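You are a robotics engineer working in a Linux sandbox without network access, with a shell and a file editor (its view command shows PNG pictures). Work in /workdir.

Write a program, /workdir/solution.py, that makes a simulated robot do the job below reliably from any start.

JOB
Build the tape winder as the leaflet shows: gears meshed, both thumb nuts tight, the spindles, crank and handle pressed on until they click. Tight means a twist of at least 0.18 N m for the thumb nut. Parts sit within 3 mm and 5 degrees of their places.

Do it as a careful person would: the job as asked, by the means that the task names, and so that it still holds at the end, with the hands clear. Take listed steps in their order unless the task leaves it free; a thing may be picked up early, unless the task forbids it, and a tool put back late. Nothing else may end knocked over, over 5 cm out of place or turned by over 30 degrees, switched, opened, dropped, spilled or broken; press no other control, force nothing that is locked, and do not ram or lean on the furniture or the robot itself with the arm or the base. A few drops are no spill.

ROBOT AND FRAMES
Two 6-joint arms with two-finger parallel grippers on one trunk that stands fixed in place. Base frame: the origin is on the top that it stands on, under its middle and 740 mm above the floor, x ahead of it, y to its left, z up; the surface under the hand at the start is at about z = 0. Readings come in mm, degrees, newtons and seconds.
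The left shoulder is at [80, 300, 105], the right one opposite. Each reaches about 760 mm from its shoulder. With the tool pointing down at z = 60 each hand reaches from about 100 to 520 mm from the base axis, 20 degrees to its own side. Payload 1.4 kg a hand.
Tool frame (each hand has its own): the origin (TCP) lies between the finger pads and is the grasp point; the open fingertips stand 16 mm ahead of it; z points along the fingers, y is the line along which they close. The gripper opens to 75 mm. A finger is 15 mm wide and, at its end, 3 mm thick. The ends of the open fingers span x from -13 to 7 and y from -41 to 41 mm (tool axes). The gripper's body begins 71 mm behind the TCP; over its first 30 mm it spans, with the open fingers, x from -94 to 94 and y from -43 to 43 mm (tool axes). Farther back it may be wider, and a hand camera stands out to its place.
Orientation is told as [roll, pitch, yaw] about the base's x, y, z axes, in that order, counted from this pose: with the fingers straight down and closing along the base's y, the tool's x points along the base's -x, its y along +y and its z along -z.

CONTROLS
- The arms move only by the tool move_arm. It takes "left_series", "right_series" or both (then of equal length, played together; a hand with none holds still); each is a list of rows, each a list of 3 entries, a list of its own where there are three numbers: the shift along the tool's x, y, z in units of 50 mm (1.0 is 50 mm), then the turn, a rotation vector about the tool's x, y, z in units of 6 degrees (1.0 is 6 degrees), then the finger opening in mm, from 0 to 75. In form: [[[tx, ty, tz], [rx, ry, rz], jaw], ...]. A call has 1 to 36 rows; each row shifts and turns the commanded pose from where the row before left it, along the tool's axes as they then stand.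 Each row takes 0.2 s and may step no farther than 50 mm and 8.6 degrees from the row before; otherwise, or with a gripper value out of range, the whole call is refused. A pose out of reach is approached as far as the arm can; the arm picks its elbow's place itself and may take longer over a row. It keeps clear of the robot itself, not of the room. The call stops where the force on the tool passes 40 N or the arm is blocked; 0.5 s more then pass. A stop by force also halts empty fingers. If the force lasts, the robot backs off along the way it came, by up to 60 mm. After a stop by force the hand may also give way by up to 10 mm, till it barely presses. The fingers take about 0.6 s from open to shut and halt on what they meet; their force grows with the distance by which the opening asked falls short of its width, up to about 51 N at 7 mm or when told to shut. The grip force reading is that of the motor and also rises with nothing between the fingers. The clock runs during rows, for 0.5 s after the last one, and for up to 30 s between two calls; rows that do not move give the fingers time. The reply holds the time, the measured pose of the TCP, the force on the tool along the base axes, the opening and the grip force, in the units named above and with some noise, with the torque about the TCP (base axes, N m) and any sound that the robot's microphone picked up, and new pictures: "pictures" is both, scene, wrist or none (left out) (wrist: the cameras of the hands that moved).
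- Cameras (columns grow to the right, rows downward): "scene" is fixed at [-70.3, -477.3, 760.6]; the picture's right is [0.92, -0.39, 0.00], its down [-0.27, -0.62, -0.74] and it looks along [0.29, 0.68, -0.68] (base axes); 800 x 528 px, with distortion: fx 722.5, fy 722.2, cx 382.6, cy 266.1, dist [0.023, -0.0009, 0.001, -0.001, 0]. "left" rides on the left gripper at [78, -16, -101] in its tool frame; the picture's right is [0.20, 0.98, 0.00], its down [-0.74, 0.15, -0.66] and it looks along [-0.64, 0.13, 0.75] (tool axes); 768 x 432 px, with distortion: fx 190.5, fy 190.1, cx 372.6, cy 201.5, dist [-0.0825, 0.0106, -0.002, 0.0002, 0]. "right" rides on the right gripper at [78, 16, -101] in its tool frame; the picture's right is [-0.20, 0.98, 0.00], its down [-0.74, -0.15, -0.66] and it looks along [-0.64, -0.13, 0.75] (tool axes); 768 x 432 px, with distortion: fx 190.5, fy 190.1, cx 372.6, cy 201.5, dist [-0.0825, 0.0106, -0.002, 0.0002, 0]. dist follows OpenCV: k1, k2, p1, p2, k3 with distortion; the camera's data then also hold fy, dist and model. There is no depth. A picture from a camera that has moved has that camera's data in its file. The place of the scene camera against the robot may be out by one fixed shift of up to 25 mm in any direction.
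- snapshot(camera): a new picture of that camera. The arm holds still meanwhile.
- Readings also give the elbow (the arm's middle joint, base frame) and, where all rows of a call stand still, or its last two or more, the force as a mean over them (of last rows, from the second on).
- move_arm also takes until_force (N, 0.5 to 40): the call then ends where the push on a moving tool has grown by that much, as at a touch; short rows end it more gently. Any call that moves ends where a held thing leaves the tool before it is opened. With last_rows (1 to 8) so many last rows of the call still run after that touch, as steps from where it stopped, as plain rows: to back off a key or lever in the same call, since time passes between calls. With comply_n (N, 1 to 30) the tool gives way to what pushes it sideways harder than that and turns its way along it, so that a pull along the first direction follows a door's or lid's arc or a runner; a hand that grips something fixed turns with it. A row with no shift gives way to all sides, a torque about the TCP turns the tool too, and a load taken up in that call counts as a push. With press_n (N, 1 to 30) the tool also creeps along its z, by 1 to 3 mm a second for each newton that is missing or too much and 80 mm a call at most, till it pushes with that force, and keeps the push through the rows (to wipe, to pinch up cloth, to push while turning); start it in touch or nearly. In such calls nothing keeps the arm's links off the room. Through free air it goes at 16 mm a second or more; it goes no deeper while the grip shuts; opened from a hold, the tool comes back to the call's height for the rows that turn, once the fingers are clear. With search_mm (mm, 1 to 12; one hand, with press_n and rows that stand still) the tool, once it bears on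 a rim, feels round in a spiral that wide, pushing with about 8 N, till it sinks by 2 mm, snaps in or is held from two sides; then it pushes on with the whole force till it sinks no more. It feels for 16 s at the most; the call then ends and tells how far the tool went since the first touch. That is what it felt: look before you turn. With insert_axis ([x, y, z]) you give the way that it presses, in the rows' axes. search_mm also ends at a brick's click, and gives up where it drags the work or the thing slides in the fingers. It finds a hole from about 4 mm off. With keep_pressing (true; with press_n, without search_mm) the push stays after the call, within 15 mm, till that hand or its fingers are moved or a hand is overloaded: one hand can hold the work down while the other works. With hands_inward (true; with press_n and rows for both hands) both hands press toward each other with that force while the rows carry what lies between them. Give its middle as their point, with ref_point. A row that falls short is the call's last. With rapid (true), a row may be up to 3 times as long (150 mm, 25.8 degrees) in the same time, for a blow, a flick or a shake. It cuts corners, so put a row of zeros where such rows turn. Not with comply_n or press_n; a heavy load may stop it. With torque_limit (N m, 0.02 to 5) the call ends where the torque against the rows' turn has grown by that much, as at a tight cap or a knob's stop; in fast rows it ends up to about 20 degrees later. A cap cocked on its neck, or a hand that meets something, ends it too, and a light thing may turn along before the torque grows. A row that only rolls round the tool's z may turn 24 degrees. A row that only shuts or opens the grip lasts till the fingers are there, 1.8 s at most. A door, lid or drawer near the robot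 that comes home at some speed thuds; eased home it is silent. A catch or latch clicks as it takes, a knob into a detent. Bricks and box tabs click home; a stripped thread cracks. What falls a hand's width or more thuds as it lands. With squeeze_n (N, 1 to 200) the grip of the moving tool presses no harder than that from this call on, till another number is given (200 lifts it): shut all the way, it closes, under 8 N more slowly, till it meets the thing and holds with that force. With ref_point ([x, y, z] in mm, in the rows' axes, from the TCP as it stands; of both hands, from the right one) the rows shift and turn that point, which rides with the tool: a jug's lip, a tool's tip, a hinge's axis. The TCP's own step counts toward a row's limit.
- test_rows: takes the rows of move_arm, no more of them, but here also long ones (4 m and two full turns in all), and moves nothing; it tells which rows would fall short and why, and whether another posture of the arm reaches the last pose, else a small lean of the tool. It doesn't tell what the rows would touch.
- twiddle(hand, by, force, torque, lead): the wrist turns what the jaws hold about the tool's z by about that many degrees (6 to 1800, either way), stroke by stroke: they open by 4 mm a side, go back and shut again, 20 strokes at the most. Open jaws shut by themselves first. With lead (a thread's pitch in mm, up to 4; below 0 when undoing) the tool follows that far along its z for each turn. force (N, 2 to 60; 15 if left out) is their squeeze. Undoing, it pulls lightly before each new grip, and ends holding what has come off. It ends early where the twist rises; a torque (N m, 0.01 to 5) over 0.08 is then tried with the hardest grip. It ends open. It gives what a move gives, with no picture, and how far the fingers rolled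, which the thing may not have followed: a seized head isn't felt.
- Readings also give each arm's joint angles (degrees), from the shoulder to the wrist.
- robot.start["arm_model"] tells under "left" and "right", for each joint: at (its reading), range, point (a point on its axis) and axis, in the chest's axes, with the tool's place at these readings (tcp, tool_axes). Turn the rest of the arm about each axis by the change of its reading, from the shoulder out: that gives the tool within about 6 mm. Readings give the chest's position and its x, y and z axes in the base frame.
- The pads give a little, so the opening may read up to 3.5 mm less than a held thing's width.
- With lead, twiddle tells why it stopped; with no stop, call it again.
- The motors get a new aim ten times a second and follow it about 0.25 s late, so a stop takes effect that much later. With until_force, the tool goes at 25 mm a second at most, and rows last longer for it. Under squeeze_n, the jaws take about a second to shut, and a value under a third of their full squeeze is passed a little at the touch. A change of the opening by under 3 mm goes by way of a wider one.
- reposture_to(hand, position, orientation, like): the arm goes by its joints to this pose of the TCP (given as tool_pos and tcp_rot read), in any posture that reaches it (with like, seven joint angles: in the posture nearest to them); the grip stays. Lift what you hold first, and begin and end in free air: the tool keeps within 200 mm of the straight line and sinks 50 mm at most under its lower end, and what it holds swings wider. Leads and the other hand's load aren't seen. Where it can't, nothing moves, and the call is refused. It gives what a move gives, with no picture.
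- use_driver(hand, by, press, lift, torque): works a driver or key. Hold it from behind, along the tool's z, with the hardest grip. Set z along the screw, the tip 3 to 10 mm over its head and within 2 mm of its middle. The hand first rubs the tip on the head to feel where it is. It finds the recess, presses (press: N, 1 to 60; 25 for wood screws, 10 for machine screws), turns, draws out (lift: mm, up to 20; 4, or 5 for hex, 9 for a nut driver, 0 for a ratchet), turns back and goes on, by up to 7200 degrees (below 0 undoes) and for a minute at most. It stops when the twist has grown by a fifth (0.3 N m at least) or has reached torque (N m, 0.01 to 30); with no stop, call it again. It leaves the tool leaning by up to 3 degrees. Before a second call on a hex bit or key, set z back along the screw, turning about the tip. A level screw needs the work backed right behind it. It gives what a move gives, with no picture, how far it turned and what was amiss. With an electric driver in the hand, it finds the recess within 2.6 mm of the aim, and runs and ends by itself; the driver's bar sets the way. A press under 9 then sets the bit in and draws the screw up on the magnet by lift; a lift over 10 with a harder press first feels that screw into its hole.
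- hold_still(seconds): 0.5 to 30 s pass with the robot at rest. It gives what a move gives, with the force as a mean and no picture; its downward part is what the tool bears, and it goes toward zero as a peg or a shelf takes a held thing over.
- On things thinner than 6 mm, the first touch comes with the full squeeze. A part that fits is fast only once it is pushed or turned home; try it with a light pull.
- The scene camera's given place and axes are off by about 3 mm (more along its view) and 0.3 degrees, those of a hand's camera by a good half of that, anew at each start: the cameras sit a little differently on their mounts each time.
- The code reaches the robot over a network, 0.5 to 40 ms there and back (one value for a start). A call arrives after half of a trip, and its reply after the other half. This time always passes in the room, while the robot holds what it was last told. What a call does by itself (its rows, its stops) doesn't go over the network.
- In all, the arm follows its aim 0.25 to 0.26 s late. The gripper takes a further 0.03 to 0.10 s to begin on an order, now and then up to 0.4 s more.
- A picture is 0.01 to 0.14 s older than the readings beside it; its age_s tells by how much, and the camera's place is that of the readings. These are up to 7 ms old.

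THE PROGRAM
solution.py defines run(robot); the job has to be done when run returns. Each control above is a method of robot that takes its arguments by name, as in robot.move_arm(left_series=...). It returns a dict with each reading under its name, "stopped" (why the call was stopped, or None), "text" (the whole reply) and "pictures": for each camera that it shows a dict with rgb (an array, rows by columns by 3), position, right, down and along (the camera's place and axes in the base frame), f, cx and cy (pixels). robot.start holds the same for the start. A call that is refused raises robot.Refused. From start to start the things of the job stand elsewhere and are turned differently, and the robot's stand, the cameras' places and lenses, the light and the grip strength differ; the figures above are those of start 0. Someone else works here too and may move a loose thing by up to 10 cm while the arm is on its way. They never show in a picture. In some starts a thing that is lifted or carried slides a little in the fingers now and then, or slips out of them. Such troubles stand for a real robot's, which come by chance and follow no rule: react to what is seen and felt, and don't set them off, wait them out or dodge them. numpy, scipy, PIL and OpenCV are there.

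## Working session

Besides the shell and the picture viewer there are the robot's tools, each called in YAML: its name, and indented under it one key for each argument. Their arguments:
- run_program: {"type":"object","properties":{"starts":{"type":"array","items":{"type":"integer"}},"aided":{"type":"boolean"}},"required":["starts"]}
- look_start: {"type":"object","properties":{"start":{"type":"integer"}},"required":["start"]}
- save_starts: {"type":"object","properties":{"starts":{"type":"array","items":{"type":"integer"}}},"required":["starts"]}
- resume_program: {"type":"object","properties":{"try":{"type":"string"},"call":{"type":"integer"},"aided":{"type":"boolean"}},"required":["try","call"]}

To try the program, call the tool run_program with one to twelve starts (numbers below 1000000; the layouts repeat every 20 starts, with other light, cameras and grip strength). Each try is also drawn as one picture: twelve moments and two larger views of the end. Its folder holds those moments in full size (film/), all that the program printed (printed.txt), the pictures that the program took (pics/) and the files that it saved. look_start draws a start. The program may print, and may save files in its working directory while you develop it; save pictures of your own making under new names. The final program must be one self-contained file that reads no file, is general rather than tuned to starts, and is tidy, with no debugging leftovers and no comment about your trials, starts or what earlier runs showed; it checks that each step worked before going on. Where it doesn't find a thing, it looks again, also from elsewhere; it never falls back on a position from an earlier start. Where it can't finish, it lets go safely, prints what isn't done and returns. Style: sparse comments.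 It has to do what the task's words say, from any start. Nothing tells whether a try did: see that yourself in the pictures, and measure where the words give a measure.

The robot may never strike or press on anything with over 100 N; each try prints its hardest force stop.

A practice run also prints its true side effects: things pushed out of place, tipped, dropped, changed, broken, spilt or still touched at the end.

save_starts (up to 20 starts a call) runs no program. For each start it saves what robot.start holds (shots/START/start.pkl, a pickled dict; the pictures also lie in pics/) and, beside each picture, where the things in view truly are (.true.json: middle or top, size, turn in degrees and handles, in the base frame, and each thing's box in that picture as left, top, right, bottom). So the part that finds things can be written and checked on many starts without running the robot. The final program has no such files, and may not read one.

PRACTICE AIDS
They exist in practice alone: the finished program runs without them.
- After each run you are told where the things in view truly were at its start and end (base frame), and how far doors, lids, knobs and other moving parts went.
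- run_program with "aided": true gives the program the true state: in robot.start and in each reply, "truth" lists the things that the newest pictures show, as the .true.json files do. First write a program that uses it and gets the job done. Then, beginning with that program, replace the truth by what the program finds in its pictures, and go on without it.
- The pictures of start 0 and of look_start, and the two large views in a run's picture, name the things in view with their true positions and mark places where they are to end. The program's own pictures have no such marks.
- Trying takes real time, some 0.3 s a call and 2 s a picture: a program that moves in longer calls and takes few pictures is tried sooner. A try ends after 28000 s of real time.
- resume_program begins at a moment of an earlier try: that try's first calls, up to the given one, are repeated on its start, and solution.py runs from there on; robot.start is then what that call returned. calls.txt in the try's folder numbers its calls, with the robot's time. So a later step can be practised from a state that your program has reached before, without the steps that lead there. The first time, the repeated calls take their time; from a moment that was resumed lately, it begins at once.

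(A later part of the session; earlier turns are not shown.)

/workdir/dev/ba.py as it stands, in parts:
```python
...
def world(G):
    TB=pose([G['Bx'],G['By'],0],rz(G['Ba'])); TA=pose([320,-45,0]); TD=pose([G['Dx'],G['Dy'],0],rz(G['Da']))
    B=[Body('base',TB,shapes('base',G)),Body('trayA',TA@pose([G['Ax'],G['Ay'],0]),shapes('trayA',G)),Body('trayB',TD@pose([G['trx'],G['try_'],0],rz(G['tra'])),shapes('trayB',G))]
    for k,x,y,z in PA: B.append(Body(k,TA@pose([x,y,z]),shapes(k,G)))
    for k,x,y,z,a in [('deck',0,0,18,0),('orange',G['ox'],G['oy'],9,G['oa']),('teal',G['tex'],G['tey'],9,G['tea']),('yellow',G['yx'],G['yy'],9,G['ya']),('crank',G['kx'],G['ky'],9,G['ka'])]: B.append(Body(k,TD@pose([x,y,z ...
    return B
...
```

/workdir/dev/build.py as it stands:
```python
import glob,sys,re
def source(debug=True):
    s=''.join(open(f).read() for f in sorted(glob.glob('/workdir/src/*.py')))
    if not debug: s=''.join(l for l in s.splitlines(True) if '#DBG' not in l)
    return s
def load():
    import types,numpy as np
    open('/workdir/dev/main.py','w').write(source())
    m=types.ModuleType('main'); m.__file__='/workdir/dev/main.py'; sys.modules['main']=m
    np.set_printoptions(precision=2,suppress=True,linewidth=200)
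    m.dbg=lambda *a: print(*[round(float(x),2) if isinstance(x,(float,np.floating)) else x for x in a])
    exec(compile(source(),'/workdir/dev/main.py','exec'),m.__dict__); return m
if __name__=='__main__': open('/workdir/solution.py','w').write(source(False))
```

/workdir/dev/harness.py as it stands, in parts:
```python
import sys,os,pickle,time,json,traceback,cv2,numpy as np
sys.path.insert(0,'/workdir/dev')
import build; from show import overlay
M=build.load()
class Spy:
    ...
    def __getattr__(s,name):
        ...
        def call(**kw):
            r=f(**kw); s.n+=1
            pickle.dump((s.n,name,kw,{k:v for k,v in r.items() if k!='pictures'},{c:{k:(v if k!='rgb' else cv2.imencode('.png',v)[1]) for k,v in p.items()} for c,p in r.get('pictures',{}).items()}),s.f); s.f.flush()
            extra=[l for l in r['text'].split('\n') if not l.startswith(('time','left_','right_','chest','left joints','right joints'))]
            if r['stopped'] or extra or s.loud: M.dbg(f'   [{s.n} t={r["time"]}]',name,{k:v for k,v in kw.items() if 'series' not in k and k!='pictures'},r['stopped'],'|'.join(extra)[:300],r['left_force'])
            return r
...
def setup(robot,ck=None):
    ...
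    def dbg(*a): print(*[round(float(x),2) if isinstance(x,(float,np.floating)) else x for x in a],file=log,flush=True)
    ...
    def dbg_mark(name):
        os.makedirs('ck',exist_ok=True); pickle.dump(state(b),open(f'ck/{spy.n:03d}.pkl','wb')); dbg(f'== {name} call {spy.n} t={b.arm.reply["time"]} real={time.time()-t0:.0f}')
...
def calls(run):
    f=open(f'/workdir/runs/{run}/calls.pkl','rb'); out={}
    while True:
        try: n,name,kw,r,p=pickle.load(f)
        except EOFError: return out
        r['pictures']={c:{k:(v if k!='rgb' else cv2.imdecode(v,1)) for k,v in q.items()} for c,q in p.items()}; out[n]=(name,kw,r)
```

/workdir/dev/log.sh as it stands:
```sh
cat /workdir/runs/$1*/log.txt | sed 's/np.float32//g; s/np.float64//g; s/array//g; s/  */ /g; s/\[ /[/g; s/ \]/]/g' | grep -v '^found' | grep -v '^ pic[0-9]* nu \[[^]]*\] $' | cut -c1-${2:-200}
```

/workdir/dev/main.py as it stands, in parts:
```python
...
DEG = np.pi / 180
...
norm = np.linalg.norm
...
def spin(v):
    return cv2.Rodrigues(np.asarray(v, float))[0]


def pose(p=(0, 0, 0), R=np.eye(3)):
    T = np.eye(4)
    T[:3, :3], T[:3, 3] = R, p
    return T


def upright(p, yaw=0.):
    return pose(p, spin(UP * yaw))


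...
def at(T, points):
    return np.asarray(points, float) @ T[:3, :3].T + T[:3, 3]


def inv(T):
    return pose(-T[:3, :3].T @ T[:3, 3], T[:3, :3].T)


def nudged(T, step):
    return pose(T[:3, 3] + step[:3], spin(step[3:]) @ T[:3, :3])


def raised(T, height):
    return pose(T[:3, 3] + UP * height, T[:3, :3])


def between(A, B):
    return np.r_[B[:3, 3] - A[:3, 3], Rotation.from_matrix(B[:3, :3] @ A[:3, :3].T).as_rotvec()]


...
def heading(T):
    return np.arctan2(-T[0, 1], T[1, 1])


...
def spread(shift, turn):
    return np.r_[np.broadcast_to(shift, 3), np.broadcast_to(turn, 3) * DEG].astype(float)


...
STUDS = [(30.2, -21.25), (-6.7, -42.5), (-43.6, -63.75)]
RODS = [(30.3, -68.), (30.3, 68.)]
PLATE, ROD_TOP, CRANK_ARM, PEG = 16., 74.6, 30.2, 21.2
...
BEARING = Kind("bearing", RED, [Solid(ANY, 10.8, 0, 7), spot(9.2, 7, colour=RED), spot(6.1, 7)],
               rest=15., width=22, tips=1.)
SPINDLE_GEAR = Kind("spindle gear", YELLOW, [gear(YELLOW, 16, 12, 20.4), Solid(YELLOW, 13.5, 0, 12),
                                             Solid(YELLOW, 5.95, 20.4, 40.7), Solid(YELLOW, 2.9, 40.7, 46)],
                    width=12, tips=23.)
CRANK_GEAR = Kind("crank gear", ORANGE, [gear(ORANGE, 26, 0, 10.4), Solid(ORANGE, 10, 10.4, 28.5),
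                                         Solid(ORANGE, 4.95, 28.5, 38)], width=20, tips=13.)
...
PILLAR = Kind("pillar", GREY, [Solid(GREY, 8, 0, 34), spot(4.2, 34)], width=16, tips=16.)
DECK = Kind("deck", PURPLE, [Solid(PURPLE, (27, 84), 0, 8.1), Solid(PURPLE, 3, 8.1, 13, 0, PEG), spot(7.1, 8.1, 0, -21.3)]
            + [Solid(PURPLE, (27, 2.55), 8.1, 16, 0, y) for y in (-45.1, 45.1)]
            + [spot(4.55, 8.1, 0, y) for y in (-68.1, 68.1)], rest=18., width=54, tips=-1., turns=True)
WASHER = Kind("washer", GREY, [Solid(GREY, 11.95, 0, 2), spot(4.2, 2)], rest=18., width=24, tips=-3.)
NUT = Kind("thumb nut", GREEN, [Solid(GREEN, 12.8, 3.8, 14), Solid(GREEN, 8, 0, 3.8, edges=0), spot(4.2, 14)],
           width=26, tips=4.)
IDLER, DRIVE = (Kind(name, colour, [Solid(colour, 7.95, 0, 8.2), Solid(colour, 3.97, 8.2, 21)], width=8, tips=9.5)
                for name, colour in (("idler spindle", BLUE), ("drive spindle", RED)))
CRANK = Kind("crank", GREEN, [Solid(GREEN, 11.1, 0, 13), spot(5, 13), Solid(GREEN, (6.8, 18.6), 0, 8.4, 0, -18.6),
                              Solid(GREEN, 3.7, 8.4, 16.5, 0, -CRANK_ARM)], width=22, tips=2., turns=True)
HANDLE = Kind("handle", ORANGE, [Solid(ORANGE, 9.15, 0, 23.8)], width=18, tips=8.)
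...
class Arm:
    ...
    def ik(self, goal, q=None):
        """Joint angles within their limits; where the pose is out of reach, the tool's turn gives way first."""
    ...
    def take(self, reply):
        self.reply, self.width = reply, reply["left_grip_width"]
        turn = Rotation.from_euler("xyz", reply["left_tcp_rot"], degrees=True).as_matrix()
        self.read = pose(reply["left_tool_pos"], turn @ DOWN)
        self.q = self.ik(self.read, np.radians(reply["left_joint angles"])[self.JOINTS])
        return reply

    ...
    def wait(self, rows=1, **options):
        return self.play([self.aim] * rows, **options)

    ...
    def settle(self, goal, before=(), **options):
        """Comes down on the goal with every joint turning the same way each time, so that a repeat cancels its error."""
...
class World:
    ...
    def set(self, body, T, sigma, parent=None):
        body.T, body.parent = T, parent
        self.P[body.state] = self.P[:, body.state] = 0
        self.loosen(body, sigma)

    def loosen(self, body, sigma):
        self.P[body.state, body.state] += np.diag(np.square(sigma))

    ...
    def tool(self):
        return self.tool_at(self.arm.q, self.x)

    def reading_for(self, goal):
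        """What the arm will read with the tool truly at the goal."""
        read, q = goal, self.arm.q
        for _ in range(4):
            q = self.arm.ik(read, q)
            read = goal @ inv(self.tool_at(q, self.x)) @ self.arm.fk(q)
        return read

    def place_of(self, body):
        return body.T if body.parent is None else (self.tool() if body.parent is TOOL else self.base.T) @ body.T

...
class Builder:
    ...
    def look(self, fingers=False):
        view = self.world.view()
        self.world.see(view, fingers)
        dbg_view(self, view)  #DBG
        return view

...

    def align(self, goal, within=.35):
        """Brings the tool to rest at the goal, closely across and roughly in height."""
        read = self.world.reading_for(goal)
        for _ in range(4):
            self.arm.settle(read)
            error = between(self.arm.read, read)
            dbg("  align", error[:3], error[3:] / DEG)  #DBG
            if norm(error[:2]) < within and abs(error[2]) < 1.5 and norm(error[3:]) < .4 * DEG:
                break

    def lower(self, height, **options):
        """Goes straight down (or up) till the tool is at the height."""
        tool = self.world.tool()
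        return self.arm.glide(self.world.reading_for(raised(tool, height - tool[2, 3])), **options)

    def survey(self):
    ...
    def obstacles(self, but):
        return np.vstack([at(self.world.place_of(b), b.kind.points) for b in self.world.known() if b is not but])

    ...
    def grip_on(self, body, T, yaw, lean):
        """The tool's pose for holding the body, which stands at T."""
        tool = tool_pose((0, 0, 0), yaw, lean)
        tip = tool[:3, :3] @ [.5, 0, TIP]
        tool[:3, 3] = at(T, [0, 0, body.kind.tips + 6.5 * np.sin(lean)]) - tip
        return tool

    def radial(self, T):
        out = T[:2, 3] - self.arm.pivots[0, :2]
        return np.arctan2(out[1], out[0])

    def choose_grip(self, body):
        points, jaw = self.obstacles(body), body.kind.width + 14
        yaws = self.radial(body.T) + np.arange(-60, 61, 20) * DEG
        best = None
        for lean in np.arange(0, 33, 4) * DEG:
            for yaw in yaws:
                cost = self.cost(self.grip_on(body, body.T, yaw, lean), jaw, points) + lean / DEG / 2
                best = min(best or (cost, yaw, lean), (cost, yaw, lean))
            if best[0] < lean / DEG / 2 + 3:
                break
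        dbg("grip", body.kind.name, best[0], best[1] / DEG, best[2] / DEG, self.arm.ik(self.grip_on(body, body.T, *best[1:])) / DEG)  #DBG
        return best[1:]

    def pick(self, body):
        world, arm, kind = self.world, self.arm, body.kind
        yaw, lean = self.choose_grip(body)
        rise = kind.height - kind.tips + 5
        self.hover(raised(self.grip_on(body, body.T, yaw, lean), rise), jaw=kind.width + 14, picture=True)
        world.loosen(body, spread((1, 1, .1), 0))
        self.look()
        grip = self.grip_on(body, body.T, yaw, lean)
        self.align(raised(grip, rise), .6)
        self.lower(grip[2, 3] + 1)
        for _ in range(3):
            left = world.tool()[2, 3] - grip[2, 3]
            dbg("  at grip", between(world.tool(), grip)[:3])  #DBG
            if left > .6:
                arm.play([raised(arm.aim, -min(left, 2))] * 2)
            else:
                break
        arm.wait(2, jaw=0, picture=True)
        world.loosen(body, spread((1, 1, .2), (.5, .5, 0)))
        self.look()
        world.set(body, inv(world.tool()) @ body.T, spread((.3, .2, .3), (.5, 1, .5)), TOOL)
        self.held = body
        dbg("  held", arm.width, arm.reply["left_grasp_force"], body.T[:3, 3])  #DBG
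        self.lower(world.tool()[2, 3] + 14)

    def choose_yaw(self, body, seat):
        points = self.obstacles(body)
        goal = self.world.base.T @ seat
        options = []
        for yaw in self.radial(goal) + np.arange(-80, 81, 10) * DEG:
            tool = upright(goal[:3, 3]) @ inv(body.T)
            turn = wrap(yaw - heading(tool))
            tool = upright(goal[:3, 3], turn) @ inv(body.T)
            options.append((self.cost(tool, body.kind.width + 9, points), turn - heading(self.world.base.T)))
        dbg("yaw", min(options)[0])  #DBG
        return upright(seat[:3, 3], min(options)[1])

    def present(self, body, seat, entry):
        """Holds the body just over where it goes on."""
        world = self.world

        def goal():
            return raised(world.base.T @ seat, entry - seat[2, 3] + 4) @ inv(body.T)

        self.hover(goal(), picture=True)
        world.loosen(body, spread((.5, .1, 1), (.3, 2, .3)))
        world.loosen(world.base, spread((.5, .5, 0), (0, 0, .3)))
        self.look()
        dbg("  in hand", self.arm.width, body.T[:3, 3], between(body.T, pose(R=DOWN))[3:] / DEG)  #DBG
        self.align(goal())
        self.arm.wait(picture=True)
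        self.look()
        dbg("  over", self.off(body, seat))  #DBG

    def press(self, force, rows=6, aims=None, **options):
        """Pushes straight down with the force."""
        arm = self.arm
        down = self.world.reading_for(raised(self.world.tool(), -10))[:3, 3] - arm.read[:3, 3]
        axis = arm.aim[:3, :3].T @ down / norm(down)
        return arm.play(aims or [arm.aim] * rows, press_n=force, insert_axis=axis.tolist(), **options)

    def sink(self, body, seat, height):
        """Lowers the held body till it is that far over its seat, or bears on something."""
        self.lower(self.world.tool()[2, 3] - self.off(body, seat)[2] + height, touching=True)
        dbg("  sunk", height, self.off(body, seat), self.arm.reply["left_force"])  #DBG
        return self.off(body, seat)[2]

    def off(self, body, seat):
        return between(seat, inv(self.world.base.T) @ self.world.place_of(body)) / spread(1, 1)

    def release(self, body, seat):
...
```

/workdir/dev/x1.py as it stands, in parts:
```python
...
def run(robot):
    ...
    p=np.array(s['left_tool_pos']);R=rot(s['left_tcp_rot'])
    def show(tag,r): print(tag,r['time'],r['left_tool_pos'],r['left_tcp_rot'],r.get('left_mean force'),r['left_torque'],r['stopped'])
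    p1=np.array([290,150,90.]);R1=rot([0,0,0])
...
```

View /workdir/runs/006_start0/film.png

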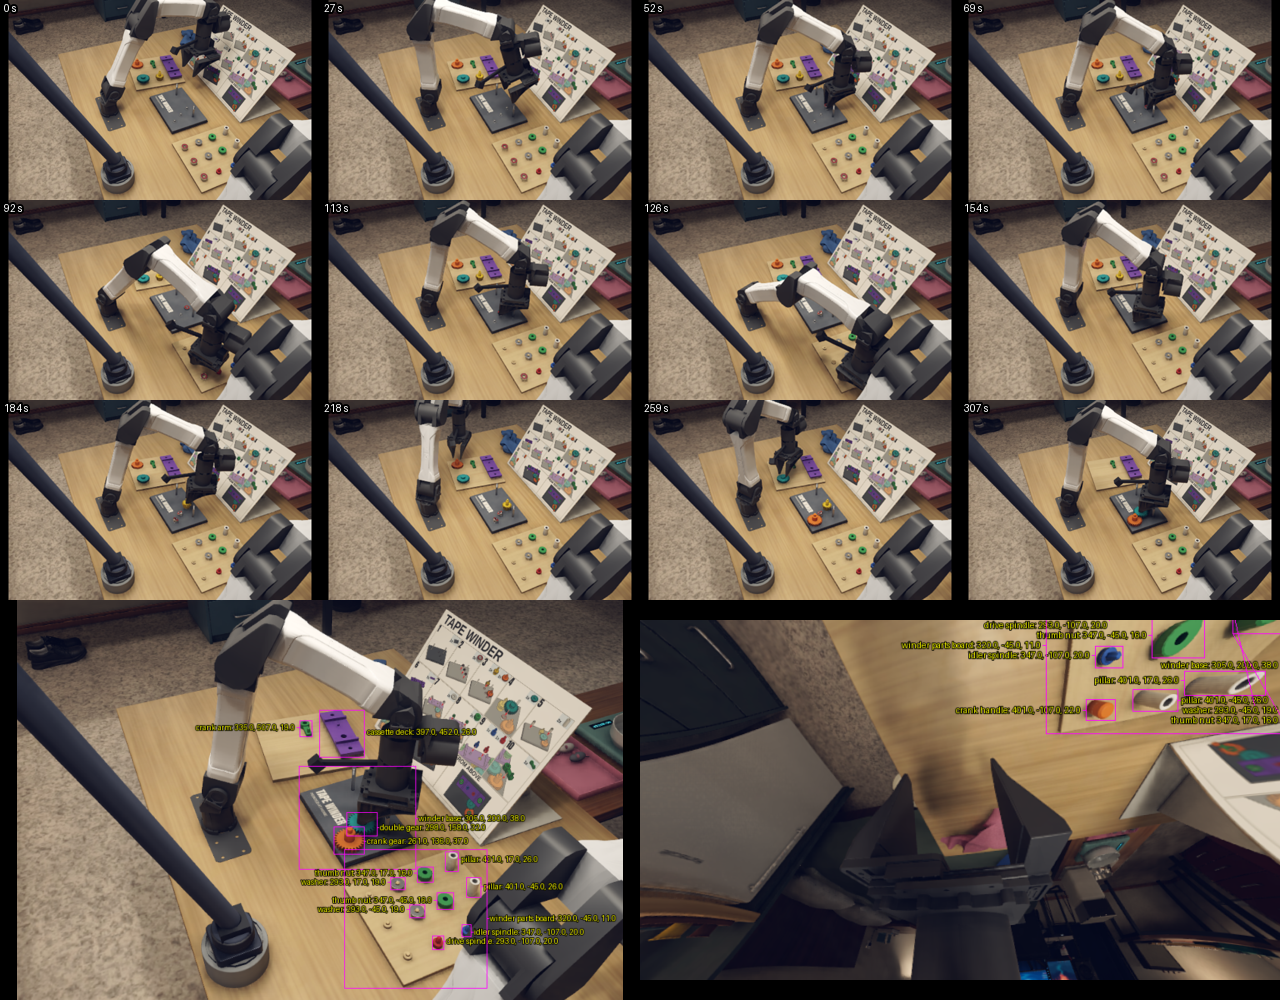

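```bash
cd /workdir; paste runs/005_start0/calls.txt runs/006_start0/calls.txt | head -61 | awk '{printf "%d:%.1f ",$1,$6-$2}'; echo; cat runs/006_start0/printed.txt | head; python3 - <<'E'
import sys; sys.path.insert(0,'dev')
from harness import *; from main import *
C=calls('005_start0')
for n in (46,47,48,49,50,51,52,53): print(n,C[n][2]['left_joint angles'],C[n][2]['left_force'],C[n][2]['left_tool_pos'],len(C[n][1]['left_series']))
run='006_start0'; C=calls(run)
class R: pass
r=R(); r.start=pickle.load(open(f'runs/005_start0/start.pkl','rb')); A=Arm(r)
for seq in ((70,71,72,73,74),(87,88,89,90,91),(107,108,109,110,111)):
  A.take(C[seq[0]][2]); cmd=A.read; q0=qc0=A.q; print(A.q/DEG)
  for n in seq[1:]:
    for row in C[n][1]['left_series']: cmd=cmd@pose(np.array(row[0])*50,spin(np.array(row[1])*6*DEG))
    A.take(C[n][2]); qc=A.ik(cmd); print(n,'dc',(qc-qc0)/DEG,'dq',(A.q-q0)/DEG,'lag',(qc-A.q)/DEG); q0=A.q;qc0=qc
E
```

```text
1:0.0 2:0.0 3:0.0 4:0.0 5:0.0 6:0.0 7:0.0 8:0.0 9:0.0 10:0.0 11:0.2 12:0.2 13:0.2 14:0.2 15:0.2 16:0.2 17:0.2 18:0.2 19:0.2 20:0.2 21:0.2 22:0.2 23:0.2 24:0.1 25:0.2 26:0.2 27:0.2 28:0.1 29:0.2 30:0.2 31:0.1 32:0.2 33:0.1 34:0.2 35:0.1 36:0.1 37:0.1 38:0.1 39:0.2 40:0.1 41:0.1 42:0.2 43:0.1 44:0.2 45:0.2 46:0.1 47:0.1 48:0.1 49:0.2 50:0.1 51:0.1 52:0.1 53:0.1 54:0.1 55:0.2 56:0.1 57:0.1 58:0.2 59:0.1 60:-0.1 61:-0.2 
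46 [67.1, 55.7, 0.0, 41.8, 81.5, 88.7, -3.0] [2.0, -7.7, 1.1] [233.4, -114.3, 39.9] 23
47 [67.0, 54.1, 0.0, 42.0, 80.8, 88.8, -3.0] [2.7, -6.5, 0.4] [235.6, -117.3, 50.8] 8
48 [67.0, 54.0, 0.0, 43.1, 80.3, 88.8, -2.8] [1.6, -7.1, 1.3] [235.3, -115.9, 47.3] 8
49 [67.1, 54.0, 0.0, 42.5, 80.5, 89.0, -2.9] [2.2, -5.5, 1.4] [235.5, -116.6, 49.6] 8
50 [67.1, 53.9, 0.0, 44.3, 78.7, 89.0, -2.8] [1.1, -4.2, 0.7] [235.8, -118.0, 42.5] 5
51 [67.1, 53.9, 0.0, 45.6, 77.6, 89.0, -2.8] [-2.3, 2.9, -1.1] [235.6, -118.0, 37.0] 3
52 [67.1, 53.6, 0.0, 46.3, 76.9, 89.0, -2.8] [0.3, -0.5, -0.4] [235.9, -118.5, 36.6] 2
53 [67.0, 53.6, 0.0, 42.6, 79.7, 89.0, -2.9] [-2.7, 3.8, -1.3] [237.2, -120.0, 51.9] 5
[24.41 16.21 99.54 63.08 89.34 -2.99]
71 dc [ 0.24 -0.59  0.51 -0.73  0.38 -0.34] dq [ 0.53 -0.36  0.21 -0.48  0.56 -0.27] lag [-0.29 -0.23  0.3  -0.25 -0.18 -0.08]
72 dc [-0.29 -0.23  0.3  -0.25 -0.19 -0.08] dq [-0.33 -0.47  0.66 -0.49 -0.02 -0.03] lag [-0.25  0.01 -0.06 -0.01 -0.35 -0.12]
73 dc [ 0.04  0.24 -0.36  0.24 -0.16 -0.04] dq [ 0.01  0.52 -0.74  0.42 -0.09 -0.09] lag [-0.21 -0.27  0.31 -0.19 -0.42 -0.07]
74 dc [ 0.04 -0.28  0.37 -0.18 -0.07  0.05] dq [ 0.09 -0.58  0.67 -0.48 -0.12  0.09] lag [-0.27  0.03  0.01  0.11 -0.38 -0.12]
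[ 40.49   8.26 111.32  59.14  89.34  -3.01]
88 dc [-0.16  0.4  -0.66  0.37 -0.01 -0.27] dq [-0.36  0.46 -0.76  0.81 -0.08 -0.26] lag [ 0.2  -0.07  0.11 -0.44  0.06 -0.01]
89 dc [ 0.2  -0.07  0.11 -0.44  0.07 -0.01] dq [ 0.34 -0.18  0.42 -0.84 -0.03  0.24] lag [ 0.06  0.05 -0.2  -0.04  0.16 -0.26]
90 dc [-0.14  0.11 -0.31  0.4   0.09 -0.25] dq [-0.18  0.16 -0.4   0.43  0.1  -0.68] lag [ 0.1  -0.   -0.12 -0.07  0.16  0.16]
91 dc [ 0.04 -0.05  0.09 -0.03 -0.    0.43] dq [-0.04 -0.14 -0.04  0.08 -0.1   0.46] lag [ 0.18  0.09  0.   -0.18  0.26  0.13]
[ 34.78  10.59 105.78  62.21  89.49 -20.02]
108 dc [-0.12 -0.   -0.24  0.09  0.03 -0.44] dq [-0.14 -0.06 -0.02 -0.16 -0.22 -0.64] lag [ 0.03  0.06 -0.22  0.25  0.24  0.21]
109 dc [ 0.03  0.06 -0.22  0.25  0.25  0.21] dq [ 0.22 -0.06 -0.01  0.08  0.55  0.52] lag [-0.17  0.18 -0.42  0.41 -0.06 -0.11]
110 dc [-0.2   0.12 -0.21  0.17 -0.31 -0.32] dq [-0.42  0.37 -0.35  0.38 -0.51 -0.62] lag [ 0.05 -0.08 -0.28  0.2   0.13  0.19]
111 dc [ 0.22 -0.25  0.14 -0.21  0.2   0.3 ] dq [ 0.48 -0.35  0.26 -0.47  0.34  0.49] lag [-0.21  0.02 -0.39  0.46 -0.    0.  ]
```

```bash
cd /workdir; python3 - <<'E'
p='dev/harness.py'; s=open(p).read()
s=s.replace("'right joints'))]","'right joints','stops so'))]").replace("k!='pictures'},r['stopped']","k not in('pictures','insert_axis')},r['stopped']")
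open(p,'w').write(s)
p='src/f_job.py'; s=open(p).read()
old=s[s.index("    def align(self"):s.index("    def lower(self")]
s=s.replace(old,'''    def align(self, goal, within=.7):
        """Brings the tool to rest at the goal, closely across and roughly in height."""
        read = self.world.reading_for(goal)
        for attempt in range(4):
            error = between(self.arm.read, read)
            dbg("  align", error[:3], error[3:] / DEG)  #DBG
            if norm(error[:2]) < within + .1 * attempt and abs(error[2]) < 2.5 and norm(error[3:]) < .6 * DEG:
                break
            self.arm.settle(nudged(read, -error * (.35 if attempt and norm(error[:3]) < 2 else 0)))

''')
old=s[s.index("    def choose_grip(self"):s.index("    def pick(self")]
s=s.replace(old,'''    def choose_grip(self, body, seat):
        """Yaw and lean of the tool. A part with a front of its own has to suit the arm at its seat as well."""
        kind, points = body.kind, self.obstacles(body)
        yaws = self.radial(body.T) + np.arange(-60, 61, 20) * DEG
        if kind.turns:
            yaws = [heading(body.T) + (side + off) * DEG for side in (-90, 90) for off in ((0,) if kind is DECK else (-20, 0, 20))]
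        best = (np.inf,)
        for lean in np.arange(0, 33, 4) * DEG:
            for yaw in yaws:
                grip = self.grip_on(body, body.T, yaw, lean)
                cost = self.cost(grip, kind.width + 14, points) + lean / DEG / 2
                if kind.turns:
                    cost += self.cost(self.world.base.T @ seat @ inv(body.T) @ grip, kind.width + 9, points)
                best = min(best, (cost, yaw, lean))
            if best[0] < lean / DEG / 2 + 3 + 12 * kind.turns:
                break
        dbg("grip", kind.name, best[0], best[1] / DEG, best[2] / DEG, self.arm.ik(self.grip_on(body, body.T, *best[1:])) / DEG)  #DBG
        return best[1:]

''')
s=s.replace("def pick(self, body):","def pick(self, body, seat):").replace("self.choose_grip(body)","self.choose_grip(body, seat)")
s=s.replace("self.align(raised(grip, rise), .6)","self.align(raised(grip, rise), 1.)")
s=s.replace('''        points = self.obstacles(body)
        goal = self.world.base.T @ seat
''','''        if body.kind.turns:
            return seat
        points = self.obstacles(body)
        goal = self.world.base.T @ seat
''')
s=s.replace('''        self.align(goal())
        self.arm.wait(picture=True)
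        self.look()
''','''        self.align(goal())
''')
open(p,'w').write(s)
E
cat > solution.py <<'E'
import sys; sys.path.insert(0,'/workdir/dev')
from harness import *
from main import *
def run(robot):
    b=setup(robot); dbg=M.dbg; w=b.world; a=b.arm
    b.survey(); M.dbg_mark('survey')
    def put(kind,xy,z,entry,forces,yaw=0,stop=2,keep=False):
        o=sorted([o for o in w.bodies if o.kind is kind and o.parent is None],key=lambda o:-o.T[1,3])[0]
        seat=upright([*xy,z],yaw); b.pick(o,seat); seat=b.choose_yaw(o,seat)
        b.present(o,seat,entry); M.dbg_mark('over')
        h=b.sink(o,seat,max(stop,entry-z-4))
        if h>max(stop,entry-z-4)+2.7 and forces:
            b.press(6,rows=2,search_mm=4); dbg('search',b.off(o,seat))
        if entry-z-4>stop+3: b.sink(o,seat,stop)
        for f in forces: b.press(f,rows=5); dbg('press',f,b.off(o,seat),a.reply['left_force'])
        if keep: return o,seat
        b.release(o,seat); M.dbg_mark('placed'); return o
    if w.base.T[0,3]>285:
        for k in (0,1): put(PILLAR,RODS[k],16,74.6,[5])
        put(DECK,(30.3,0),50,74.6,[8])
        put(WASHER,RODS[0],58.1,74.6,[],stop=4)
        put(IDLER,(30.3,PEG),58.1,63.5,[8,14,20,28])
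        o,seat=put(NUT,RODS[0],60.1,74.6,[5],stop=13,keep=True)
        for i in range(8):
            r=a.take(b.robot.twiddle(hand='left',by=360 if i<2 else 900,force=15,torque=.25,lead=1.25)); a.aim=a.read; a.jaw=a.width; dbg('tw',b.off(o,seat),a.width,r['left_torque'])
            if b.held: b.held=None; w.set(o,raised(seat,b.off(o,seat)[2]),spread((.3,.3,2),(1,1,0)),w.base)
            w.loosen(o,spread((.2,.2,2),(1,1,0))); w.loosen(w.base,spread((1,1,0),(0,0,1))); a.wait(picture=True); b.look(); dbg('nut',b.off(o,seat),'tool',between(w.tool(),w.place_of(o))[:3],w.base.T[:2,3],heading(w.base.T)/DEG)
            if b.off(o,seat)[2]<.7 and i>1: break
    else:
        put(BEARING,STUDS[0],17.5,23.2,[8]); put(BEARING,STUDS[2],17.5,23.2,[8])
        put(SPINDLE_GEAR,STUDS[0],17.5,24.5,[8]); put(CRANK_GEAR,STUDS[2],17.5,24.5,[8])
        put(DRIVE,STUDS[0],58.2,63.5,[8,14,20,28])
        c=put(CRANK,STUDS[2],46,55.5,[8,14,20,28],yaw=-60*DEG)
        put(HANDLE,at(c.T,[0,-CRANK_ARM,0])[:2],54.4,63,[8,14,20,28])
E
```

```text
(no output)
```

run_program:
  starts: [0,4]

```text
start 0: the program ran to its end; ended at 325 s after 102 calls; force stops 0; side effects: winder deck is still touched; picture: runs/007_start0/film.png
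truly, at the start (base frame, mm): winder base middle [305.0, 200.0, 38.0], turned -90.0 degrees; ball bearing middle [239.0, 17.0, 19.0], turned -90.0 degrees; ball bearing middle [239.0, -45.0, 19.0], turned -90.0 degrees; ball bearing middle [239.0, -107.0, 19.0], turned -90.0 degrees; crank gear middle [265.0, 532.0, 28.0], turned -98.0 degrees; double gear middle [247.0, 414.0, 23.0], turned -98.0 degrees; spindle gear middle [319.0, 398.0, 32.0], turned -98.0 degrees; cassette deck middle [397.0, 452.0, 26.0], turned -98.0 degrees; pillar middle [401.0, 17.0, 26.0], turned -90.0 degrees; washer middle [293.0, 17.0, 19.0], turned -90.0 degrees; pillar middle [401.0, -45.0, 26.0], turned -90.0 degrees; washer middle [293.0, -45.0, 19.0], turned -90.0 degrees; thumb nut middle [347.0, 17.0, 16.0], turned -90.0 degrees; thumb nut middle [347.0, -45.0, 16.0], turned -90.0 degrees; drive spindle middle [293.0, -107.0, 20.0], turned -90.0 degrees; idler spindle middle [347.0, -107.0, 20.0], turned -90.0 degrees
truly, at the end (base frame, mm): winder base middle [305.0, 200.0, 38.0], turned -90.0 degrees; ball bearing middle [239.0, 17.0, 19.0], turned -90.0 degrees; ball bearing middle [239.0, -45.0, 19.0], turned -90.0 degrees; ball bearing middle [239.0, -107.0, 19.0], turned -90.0 degrees; crank gear middle [265.0, 532.0, 28.0], turned -98.0 degrees; double gear middle [247.0, 414.0, 23.0], turned -98.0 degrees; spindle gear middle [319.0, 398.0, 32.0], turned -98.0 degrees; cassette deck middle [335.0, 200.0, 58.0], turned -90.0 degrees; pillar middle [335.0, 132.0, 33.0], turned -122.0 degrees; washer middle [336.0, 132.0, 59.0], turned -124.0 degrees; washer middle [293.0, -45.0, 19.0], turned -90.0 degrees; thumb nut middle [335.0, 132.0, 74.0], turned -104.0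 degrees; thumb nut middle [347.0, -45.0, 16.0], turned -90.0 degrees; drive spindle middle [293.0, -107.0, 20.0], turned -90.0 degrees; idler spindle middle [335.0, 222.0, 69.0], turned -44.0 degrees; crank arm middle [335.0, 507.0, 19.0], turned -98.0 degrees

start 4: the program ran to its end; ended at 316 s after 114 calls; force stops 3, the hardest at 40 N; side effects: none; picture: runs/007_start4/film.png
truly, at the start (base frame, mm): winder base middle [262.0, 192.0, 38.0], turned -99.0 degrees; ball bearing middle [239.0, 17.0, 19.0], turned -90.0 degrees; ball bearing middle [239.0, -45.0, 19.0], turned -90.0 degrees; ball bearing middle [239.0, -107.0, 19.0], turned -90.0 degrees; crank gear middle [229.0, 521.0, 28.0], turned -88.0 degrees; double gear middle [232.0, 401.0, 23.0], turned -88.0 degrees; spindle gear middle [306.0, 398.0, 32.0], turned -88.0 degrees; cassette deck middle [374.0, 465.0, 26.0], turned -88.0 degrees; pillar middle [401.0, 17.0, 26.0], turned -90.0 degrees; washer middle [293.0, 17.0, 19.0], turned -90.0 degrees; pillar middle [401.0, -45.0, 26.0], turned -90.0 degrees; washer middle [293.0, -45.0, 19.0], turned -90.0 degrees; thumb nut middle [347.0, 17.0, 16.0], turned -90.0 degrees; thumb nut middle [347.0, -45.0, 16.0], turned -90.0 degrees; drive spindle middle [293.0, -107.0, 20.0], turned -90.0 degrees; idler spindle middle [347.0, -107.0, 20.0], turned -90.0 degrees
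truly, at the end (base frame, mm): winder base middle [262.0, 192.0, 38.0], turned -99.0 degrees; ball bearing middle [239.0, -107.0, 19.0], turned -90.0 degrees; crank gear middle [210.0, 135.0, 37.0], turned 117.0 degrees; double gear middle [232.0, 401.0, 23.0], turned -88.0 degrees; spindle gear middle [289.0, 166.0, 41.0], turned -138.0 degrees; cassette deck middle [374.0, 465.0, 26.0], turned -88.0 degrees; pillar middle [401.0, 17.0, 26.0], turned -90.0 degrees; washer middle [293.0, 17.0, 19.0], turned -90.0 degrees; pillar middle [401.0, -45.0, 26.0], turned -90.0 degrees; washer middle [293.0, -45.0, 19.0], turned -90.0 degrees; thumb nut middle [347.0, 17.0, 16.0], turned -90.0 degrees; thumb nut middle [347.0, -45.0, 16.0], turned -90.0 degrees; drive spindle middle [289.0, 166.0, 69.0], turned -55.0 degrees; idler spindle middle [347.0, -107.0, 20.0], turned -90.0 degrees; crank arm middle [199.0, 145.0, 56.0], turned 139.0 degrees; crank handle middle [138.0, 115.0, 9.0], turned -169.0 degrees
```

```bash
cd /workdir; sh dev/log.sh 007_start0 330 | grep -v 'at grip'
```

```text
cal [0.98 1.04 1.38 -0.04 -0.47 2.56] 6.28 [-0.11 -1.54 0.05 0.55 0.6] [0.48 -1.05 1.13] [-0.16 -0.36 -0.17] [-0.4 0.26 -0.21]
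== survey call 6 t=27.2 real=52
grip pillar 1.12 -1.94 0.0 [38.47 49.25 53.6 77.14 90. 36.53]
 pic7 nu [-1.01 -0.7 -0.15] spind2:0.0/0.0
 align [3.43 4.41 2.28] [-0.43 -0.12 0.65]
 align [-0.07 -0.89 1.18] [-0.03 -0.15 -0.04]
 held 14.8 50.4 [1.67 0.09 32.65]
yaw 0.23
 in hand 14.8 [1.55 0.15 32.24] [0.06 0.78 1.73]
 align [1.66 -1.06 -1.37] [0.29 0.19 0.12]
 align [-0.54 0.04 -1.37] [-0.1 0.34 -0.29]
 over [0.7 -0.14 63.92 0.11 -0.35 0.28]
== over call 13 t=52.9 real=93
 sunk 54.6 [0.22 -0.35 54.73 0.03 -0.29 0.28] [1.0, -1.3, 1.3]
 sunk 2 [-0.18 0.05 3.37 0.02 -0.31 0.28] [-0.2, -0.2, 1.0]
press 5 [-0.22 0.23 -0.4 0.02 -0.31 0.28] [0.6, -2.3, 6.0]
 left at [0.01 0.02 -0.7 -0.07 0.24 0.28]
== placed call 18 t=63.2 real=112
grip pillar 4.43 -47.54 8.0 [47.54 56.24 39.78 75.98 90.01 0.]
 pic19 nu [-0.88 -0.31 -0.24] washe12:1.0/0.2
 align [5.28 0.42 1.78] [-0.08 -0.45 0.02]
 align [-2.12 0.72 -4.62] [0.42 0.5 0.15]
 align [-0.42 -0.08 -3.42] [0.4 0.36 -0.03]
 align [1.28 -0.48 6.08] [-0.8 -0.69 -0.03]
 pic25 nu [-0.43 -0.56 -0.25] washe12:1.0/0.3
 held 14.5 51.4 [0.29 -0.16 22.51]
yaw 0.21
 in hand 14.5 [0.46 -0.07 22.93] [2.96 -6.83 47.42]
 align [1.66 -1.29 -0.78] [-0.13 -0.19 -0.31]
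 align [0.36 0.11 -0.68] [-0.15 0.22 0.28]
 over [-0.35 -0.13 63.25 0.15 -0.22 -0.28]
== over call 28 t=93.5 real=158
 sunk 54.6 [0.54 -0.13 53.75 0.12 -0.42 -0.18] [-0.8, -0.5, 2.4]
 sunk 2 [1.03 -0.17 1.41 0.13 -0.35 -0.18] [0.2, 0.3, 0.6]
press 5 [1.08 -0.17 -0.98 0.11 -0.45 -0.18] [1.7, -1.2, 6.5]
 left at [0.1 0.06 0.27 0.05 0.12 -0.18]
== placed call 33 t=103.2 real=178
grip deck 4.94 80.62 0.0 [-29.14 27.68 91.14 61.17 90. 51.48]
 pic34 nu [-0.25 -0.19 0.42] crank5:1.0/0.2
 align [0.19 0.73 -2.81] [0.21 0.25 -0.08]
 align [0.79 0.33 1.19] [0.14 -0.14 -0.09]
 pic38 nu [-0.25 -0.16 0.42] crank5:0.8/0.2
 held 53.0 50.5 [0.69 -0.09 15.4]
 pic40 nu [-0.52 0.24 -0.47] doubl4:0.5/0.0
 in hand 53.0 [0.4 0.09 16.14] [0.37 0.68 -90.08]
 align [3.37 -1.49 2.43] [-1.03 -0.52 -0.01]
 align [0.07 0.31 0.33] [-0.41 0.06 0.08]
 over [-0.08 -0.18 28.25 0.42 -0.06 -0.09]
== over call 41 t=127.7 real=219
 sunk 20.6 [-0.29 -0.09 20.48 0.31 -0.06 -0.19] [-0.3, -0.8, 0.4]
 sunk 2 [-0.79 0.23 1.67 0.41 -0.07 -0.19] [0.0, 0.3, 0.5]
press 8 [-0.39 0.04 -1.71 0.41 -0.07 -0.19] [1.3, -0.8, 8.1]
 pic46 nu [-0.55 0.07 -0.62] spind2:0.0/0.0
 left at [-0.09 0.29 -1.29 0.94 0.1 -0.32]
== placed call 46 t=135.8 real=238
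grip washer 0.1 -53.14 0.0 [53.15 32.32 84.46 63.22 90. 0.]
 pic47 nu [-0.17 -0.51 0.12] deck1:0.9/0.1 thumb10:0.3/0.0
 align [1.75 1.38 -2.02] [0.15 0.13 0.42]
 align [0.25 -0.82 -0.32] [0.08 -0.29 -0.06]
 pic50 nu [-0.09 -0.49 -0.05] deck1:0.9/0.1 thumb10:0.3/0.0
 held 22.7 51.6 [0.81 -0.23 13.16]
yaw 5.96
 in hand 22.0 [0.89 -0.11 12.75] [0.17 0.26 53.29]
 align [-0.25 -1.19 0.09] [0.28 -0.16 -0.17]
 align [-0.45 -0.19 -0.61] [-0.11 -0.02 0.13]
 over [0.43 0.17 21.13 0.1 0.03 -0.13]
== over call 53 t=161.8 real=281
 sunk 12.5 [-0.2 -0.04 12.64 0.2 -0.09 -0.13] [-2.9, 1.8, -0.3]
 sunk 4 [-0.75 0.37 5.85 0.19 -0.2 -0.03] [-0.5, 0.1, 2.0]
 left at [-0.39 -0.02 -1.25 0.06 -0.12 -0.03]
== placed call 57 t=168.0 real=296
grip idler spindle 6.09 -57.03 12.0 [57.03 54.2 44.96 68.83 90.01 0.]
 align [3.47 0.69 1.87] [-0.38 -0.32 0.17]
 align [-0.73 0.99 0.17] [-0.14 0.05 -0.08]
 align [-0.43 -0.51 1.07] [-0. 0.02 -0.05]
 held 7.5 50.9 [3.22 -0.79 27.46]
yaw 1.42
 in hand 7.5 [2.69 -0.61 26.32] [6.17 -11.56 56.48]
 align [-0.56 0.03 -6.02] [0.1 -0.23 0.03]
 align [1.14 -0.97 -0.02] [0.1 -0.23 0.03]
 align [-0.36 0.23 0.18] [-0.07 -0.1 0.18]
 over [0.3 -0.21 9.23 0.07 0.1 -0.18]
== over call 67 t=196.4 real=345
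 sunk 2 [0.04 -0.26 1.35 0.06 -0. -0.18] [-2.5, 0.8, 0.2]
 [69 t=199.3] move_arm {'press_n': 8} None heard: snap [1.2, -2.5, 9.4]
press 8 [0.12 -0.02 -0.14 -0.05 0.01 -0.2] [1.2, -2.5, 9.4]
press 14 [0.13 -0.1 -0.69 -0.23 -0.46 -0.23] [-0.4, -0.4, 13.8]
press 20 [0.13 -0.28 -1.25 -0.43 -1.14 -0.16] [-1.3, -0.3, 20.4]
press 28 [-0.03 -0.06 -4.49 -0.64 -1.71 -0.29] [-4.4, -0.9, 27.3]
 left at [0. 0.06 0.43 0.05 0.1 -0.29]
== placed call 74 t=207.5 real=382
grip thumb nut 0.1 -46.95 0.0 [46.95 40.9 70.97 68.13 90. 0.]
 pic75 nu [0.09 -0.15 0.1] base0:0.9/0.2 deck1:0.9/0.1
 align [0.54 -0.12 17.83] [-1.03 -1.72 -0.21]
 align [0.84 -1.82 4.53] [-0.03 -0.29 -0.02]
 align [-0.96 0.38 -0.67] [0.07 0.2 -0.03]
 pic81 nu [0.19 -0.27 0.2] base0:0.9/0.1 deck1:0.9/0.0
 held 24.5 50.7 [1.05 -0.08 19.71]
yaw 8.11
 pic83 nu [0.33 0.09 0.06] beari8:0.4/0.0
 in hand 24.5 [0.91 -0.02 19.3] [-0.22 0.45 46.97]
 align [0.86 -0.23 -1.67] [0.42 -0.08 0.35]
 align [0.06 -0.63 1.33] [0.01 -0.08 -0.16]
 over [-0.12 0.61 17.2 -0.01 0.08 0.16]
== over call 84 t=232.8 real=431
 sunk 13 [0.55 0.47 14.58 0.04 -0.12 0.16] [1.0, -1.8, 1.4]
press 5 [0.58 -0.11 7.34 -0.25 -0.2 0.26] [3.4, -3.4, 6.8]
 [87 t=262.4] twiddle {'hand': 'left', 'by': 360, 'force': 15, 'torque': 0.25, 'lead': 1.25} the arm has no room for the strokes fingers rolled: 63.0|strokes: 4|stopped: the arm has no room for the strokes [6.2, -3.8, 1.8]
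tw [-0.6 -1.63 4. 1.2 0.84 -80.66] 25.3 [0.06, 0.15, 0.08]
 pic88 nu [-0.76 0.07 0.16] doubl4:0.5/0.0 thumb9:0.3/0.0
nut [0. -0. 4. -0. -0. 0.] tool [1.04 2.45 -18.85] [289.87 192.86] -0.5
 [89 t=288.1] twiddle {'hand': 'left', 'by': 360, 'force': 15, 'torque': 0.25, 'lead': 1.25} the arm has no room for the strokes fingers rolled: 3.0|strokes: 3|stopped: the arm has no room for the strokes [2.5, -0.9, 0.7]
tw [0. -0. 4. -0. -0. 0.] 25.5 [-0.14, -0.04, 0.04]
 pic90 nu [-1.04 0.11 -0.1] doubl4:0.4/0.0 thumb9:0.5/0.5
nut [0.16 -0.25 6.48 0.62 0.09 -0.] tool [4.1 3.5 -10.58] [289.42 192.51] -0.5
 [91 t=308.2] twiddle {'hand': 'left', 'by': 900, 'force': 15, 'torque': 0.25, 'lead': 1.25} the grip shut on nothing fingers rolled: 0.0|strokes: 0|stopped: the grip shut on nothing [0.3, -1.3, 3.3]
tw [0.16 -0.25 6.48 0.62 0.09 -0.] 0.0 [0.03, 0.11, 0.03]
 pic92 nu [-1.5 -0.22 0.07] thumb10:0.9/0.3 drive16:0.8/0.2
nut [0.22 -0.36 7.28 0.35 0.23 -0.] tool [14.13 17.37 -8.4] [288.81 193.53] 0.2
 [93 t=311.4] twiddle {'hand': 'left', 'by': 900, 'force': 15, 'torque': 0.25, 'lead': 1.25} the jaws are shut, and hold nothing fingers rolled: 0.0|strokes: 0|stopped: the jaws are shut, and hold nothing [1.1, -1.5, 2.8]
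tw [0.22 -0.36 7.28 0.35 0.23 -0.] 0.0 [0.02, 0.11, 0.02]
 pic94 nu [-1.62 -0.37 0.05] drive16:0.8/0.3 handl17:0.8/0.3
nut [0.24 -0.38 7.36 0.22 0.35 -0.] tool [14.2 17.28 -8.3] [288.9 193.31] 0.04
 [95 t=314.7] twiddle {'hand': 'left', 'by': 900, 'force': 15, 'torque': 0.25, 'lead': 1.25} the jaws are shut, and hold nothing fingers rolled: 0.0|strokes: 0|stopped: the jaws are shut, and hold nothing [0.8, -1.1, 1.2]
tw [0.24 -0.38 7.36 0.22 0.35 -0.] 0.0 [0.0, 0.08, 0.04]
 pic96 nu [-1.63 -0.48 0.05] beari6:1.0/0.2
nut [0.31 -0.37 7.25 0.16 0.33 -0.] tool [14.33 17.23 -8.41] [289.07 193.13] -0.08
 [97 t=318.0] twiddle {'hand': 'left', 'by': 900, 'force': 15, 'torque': 0.25, 'lead': 1.25} the jaws are shut, and hold nothing fingers rolled: 0.0|strokes: 0|stopped: the jaws are shut, and hold nothing [0.8, -0.8, 2.9]
tw [0.31 -0.37 7.25 0.16 0.33 -0.] 0.0 [0.05, 0.06, 0.02]
 pic98 nu [-1.58 -0.57 0.05] beari6:1.0/0.2
nut [0.32 -0.38 7.51 -0.03 0.5 -0.] tool [14.24 17.05 -8.14] [289.25 192.96] -0.21
 [99 t=321.2] twiddle {'hand': 'left', 'by': 900, 'force': 15, 'torque': 0.25, 'lead': 1.25} the jaws are shut, and hold nothing fingers rolled: 0.0|strokes: 0|stopped: the jaws are shut, and hold nothing [0.4, -1.3, 3.1]
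tw [0.32 -0.38 7.51 -0.03 0.5 -0.] 0.0 [0.05, 0.09, 0.02]
 pic100 nu [-1.53 -0.66 0.06] beari6:1.0/0.2
nut [0.34 -0.36 7.4 -0.06 0.51 -0.] tool [14.29 17.06 -8.26] [289.34 192.82] -0.25
 [101 t=324.5] twiddle {'hand': 'left', 'by': 900, 'force': 15, 'torque': 0.25, 'lead': 1.25} the jaws are shut, and hold nothing fingers rolled: 0.0|strokes: 0|stopped: the jaws are shut, and hold nothing [0.2, -0.8, 1.5]
tw [0.34 -0.36 7.4 -0.06 0.51 -0.] 0.0 [0.02, 0.06, 0.0]
 pic102 nu [-1.47 -0.7 0.04] beari6:1.0/0.2
nut [0.37 -0.37 7.44 -0.19 0.51 -0.] tool [14.34 17.01 -8.2] [289.46 192.71] -0.3
```

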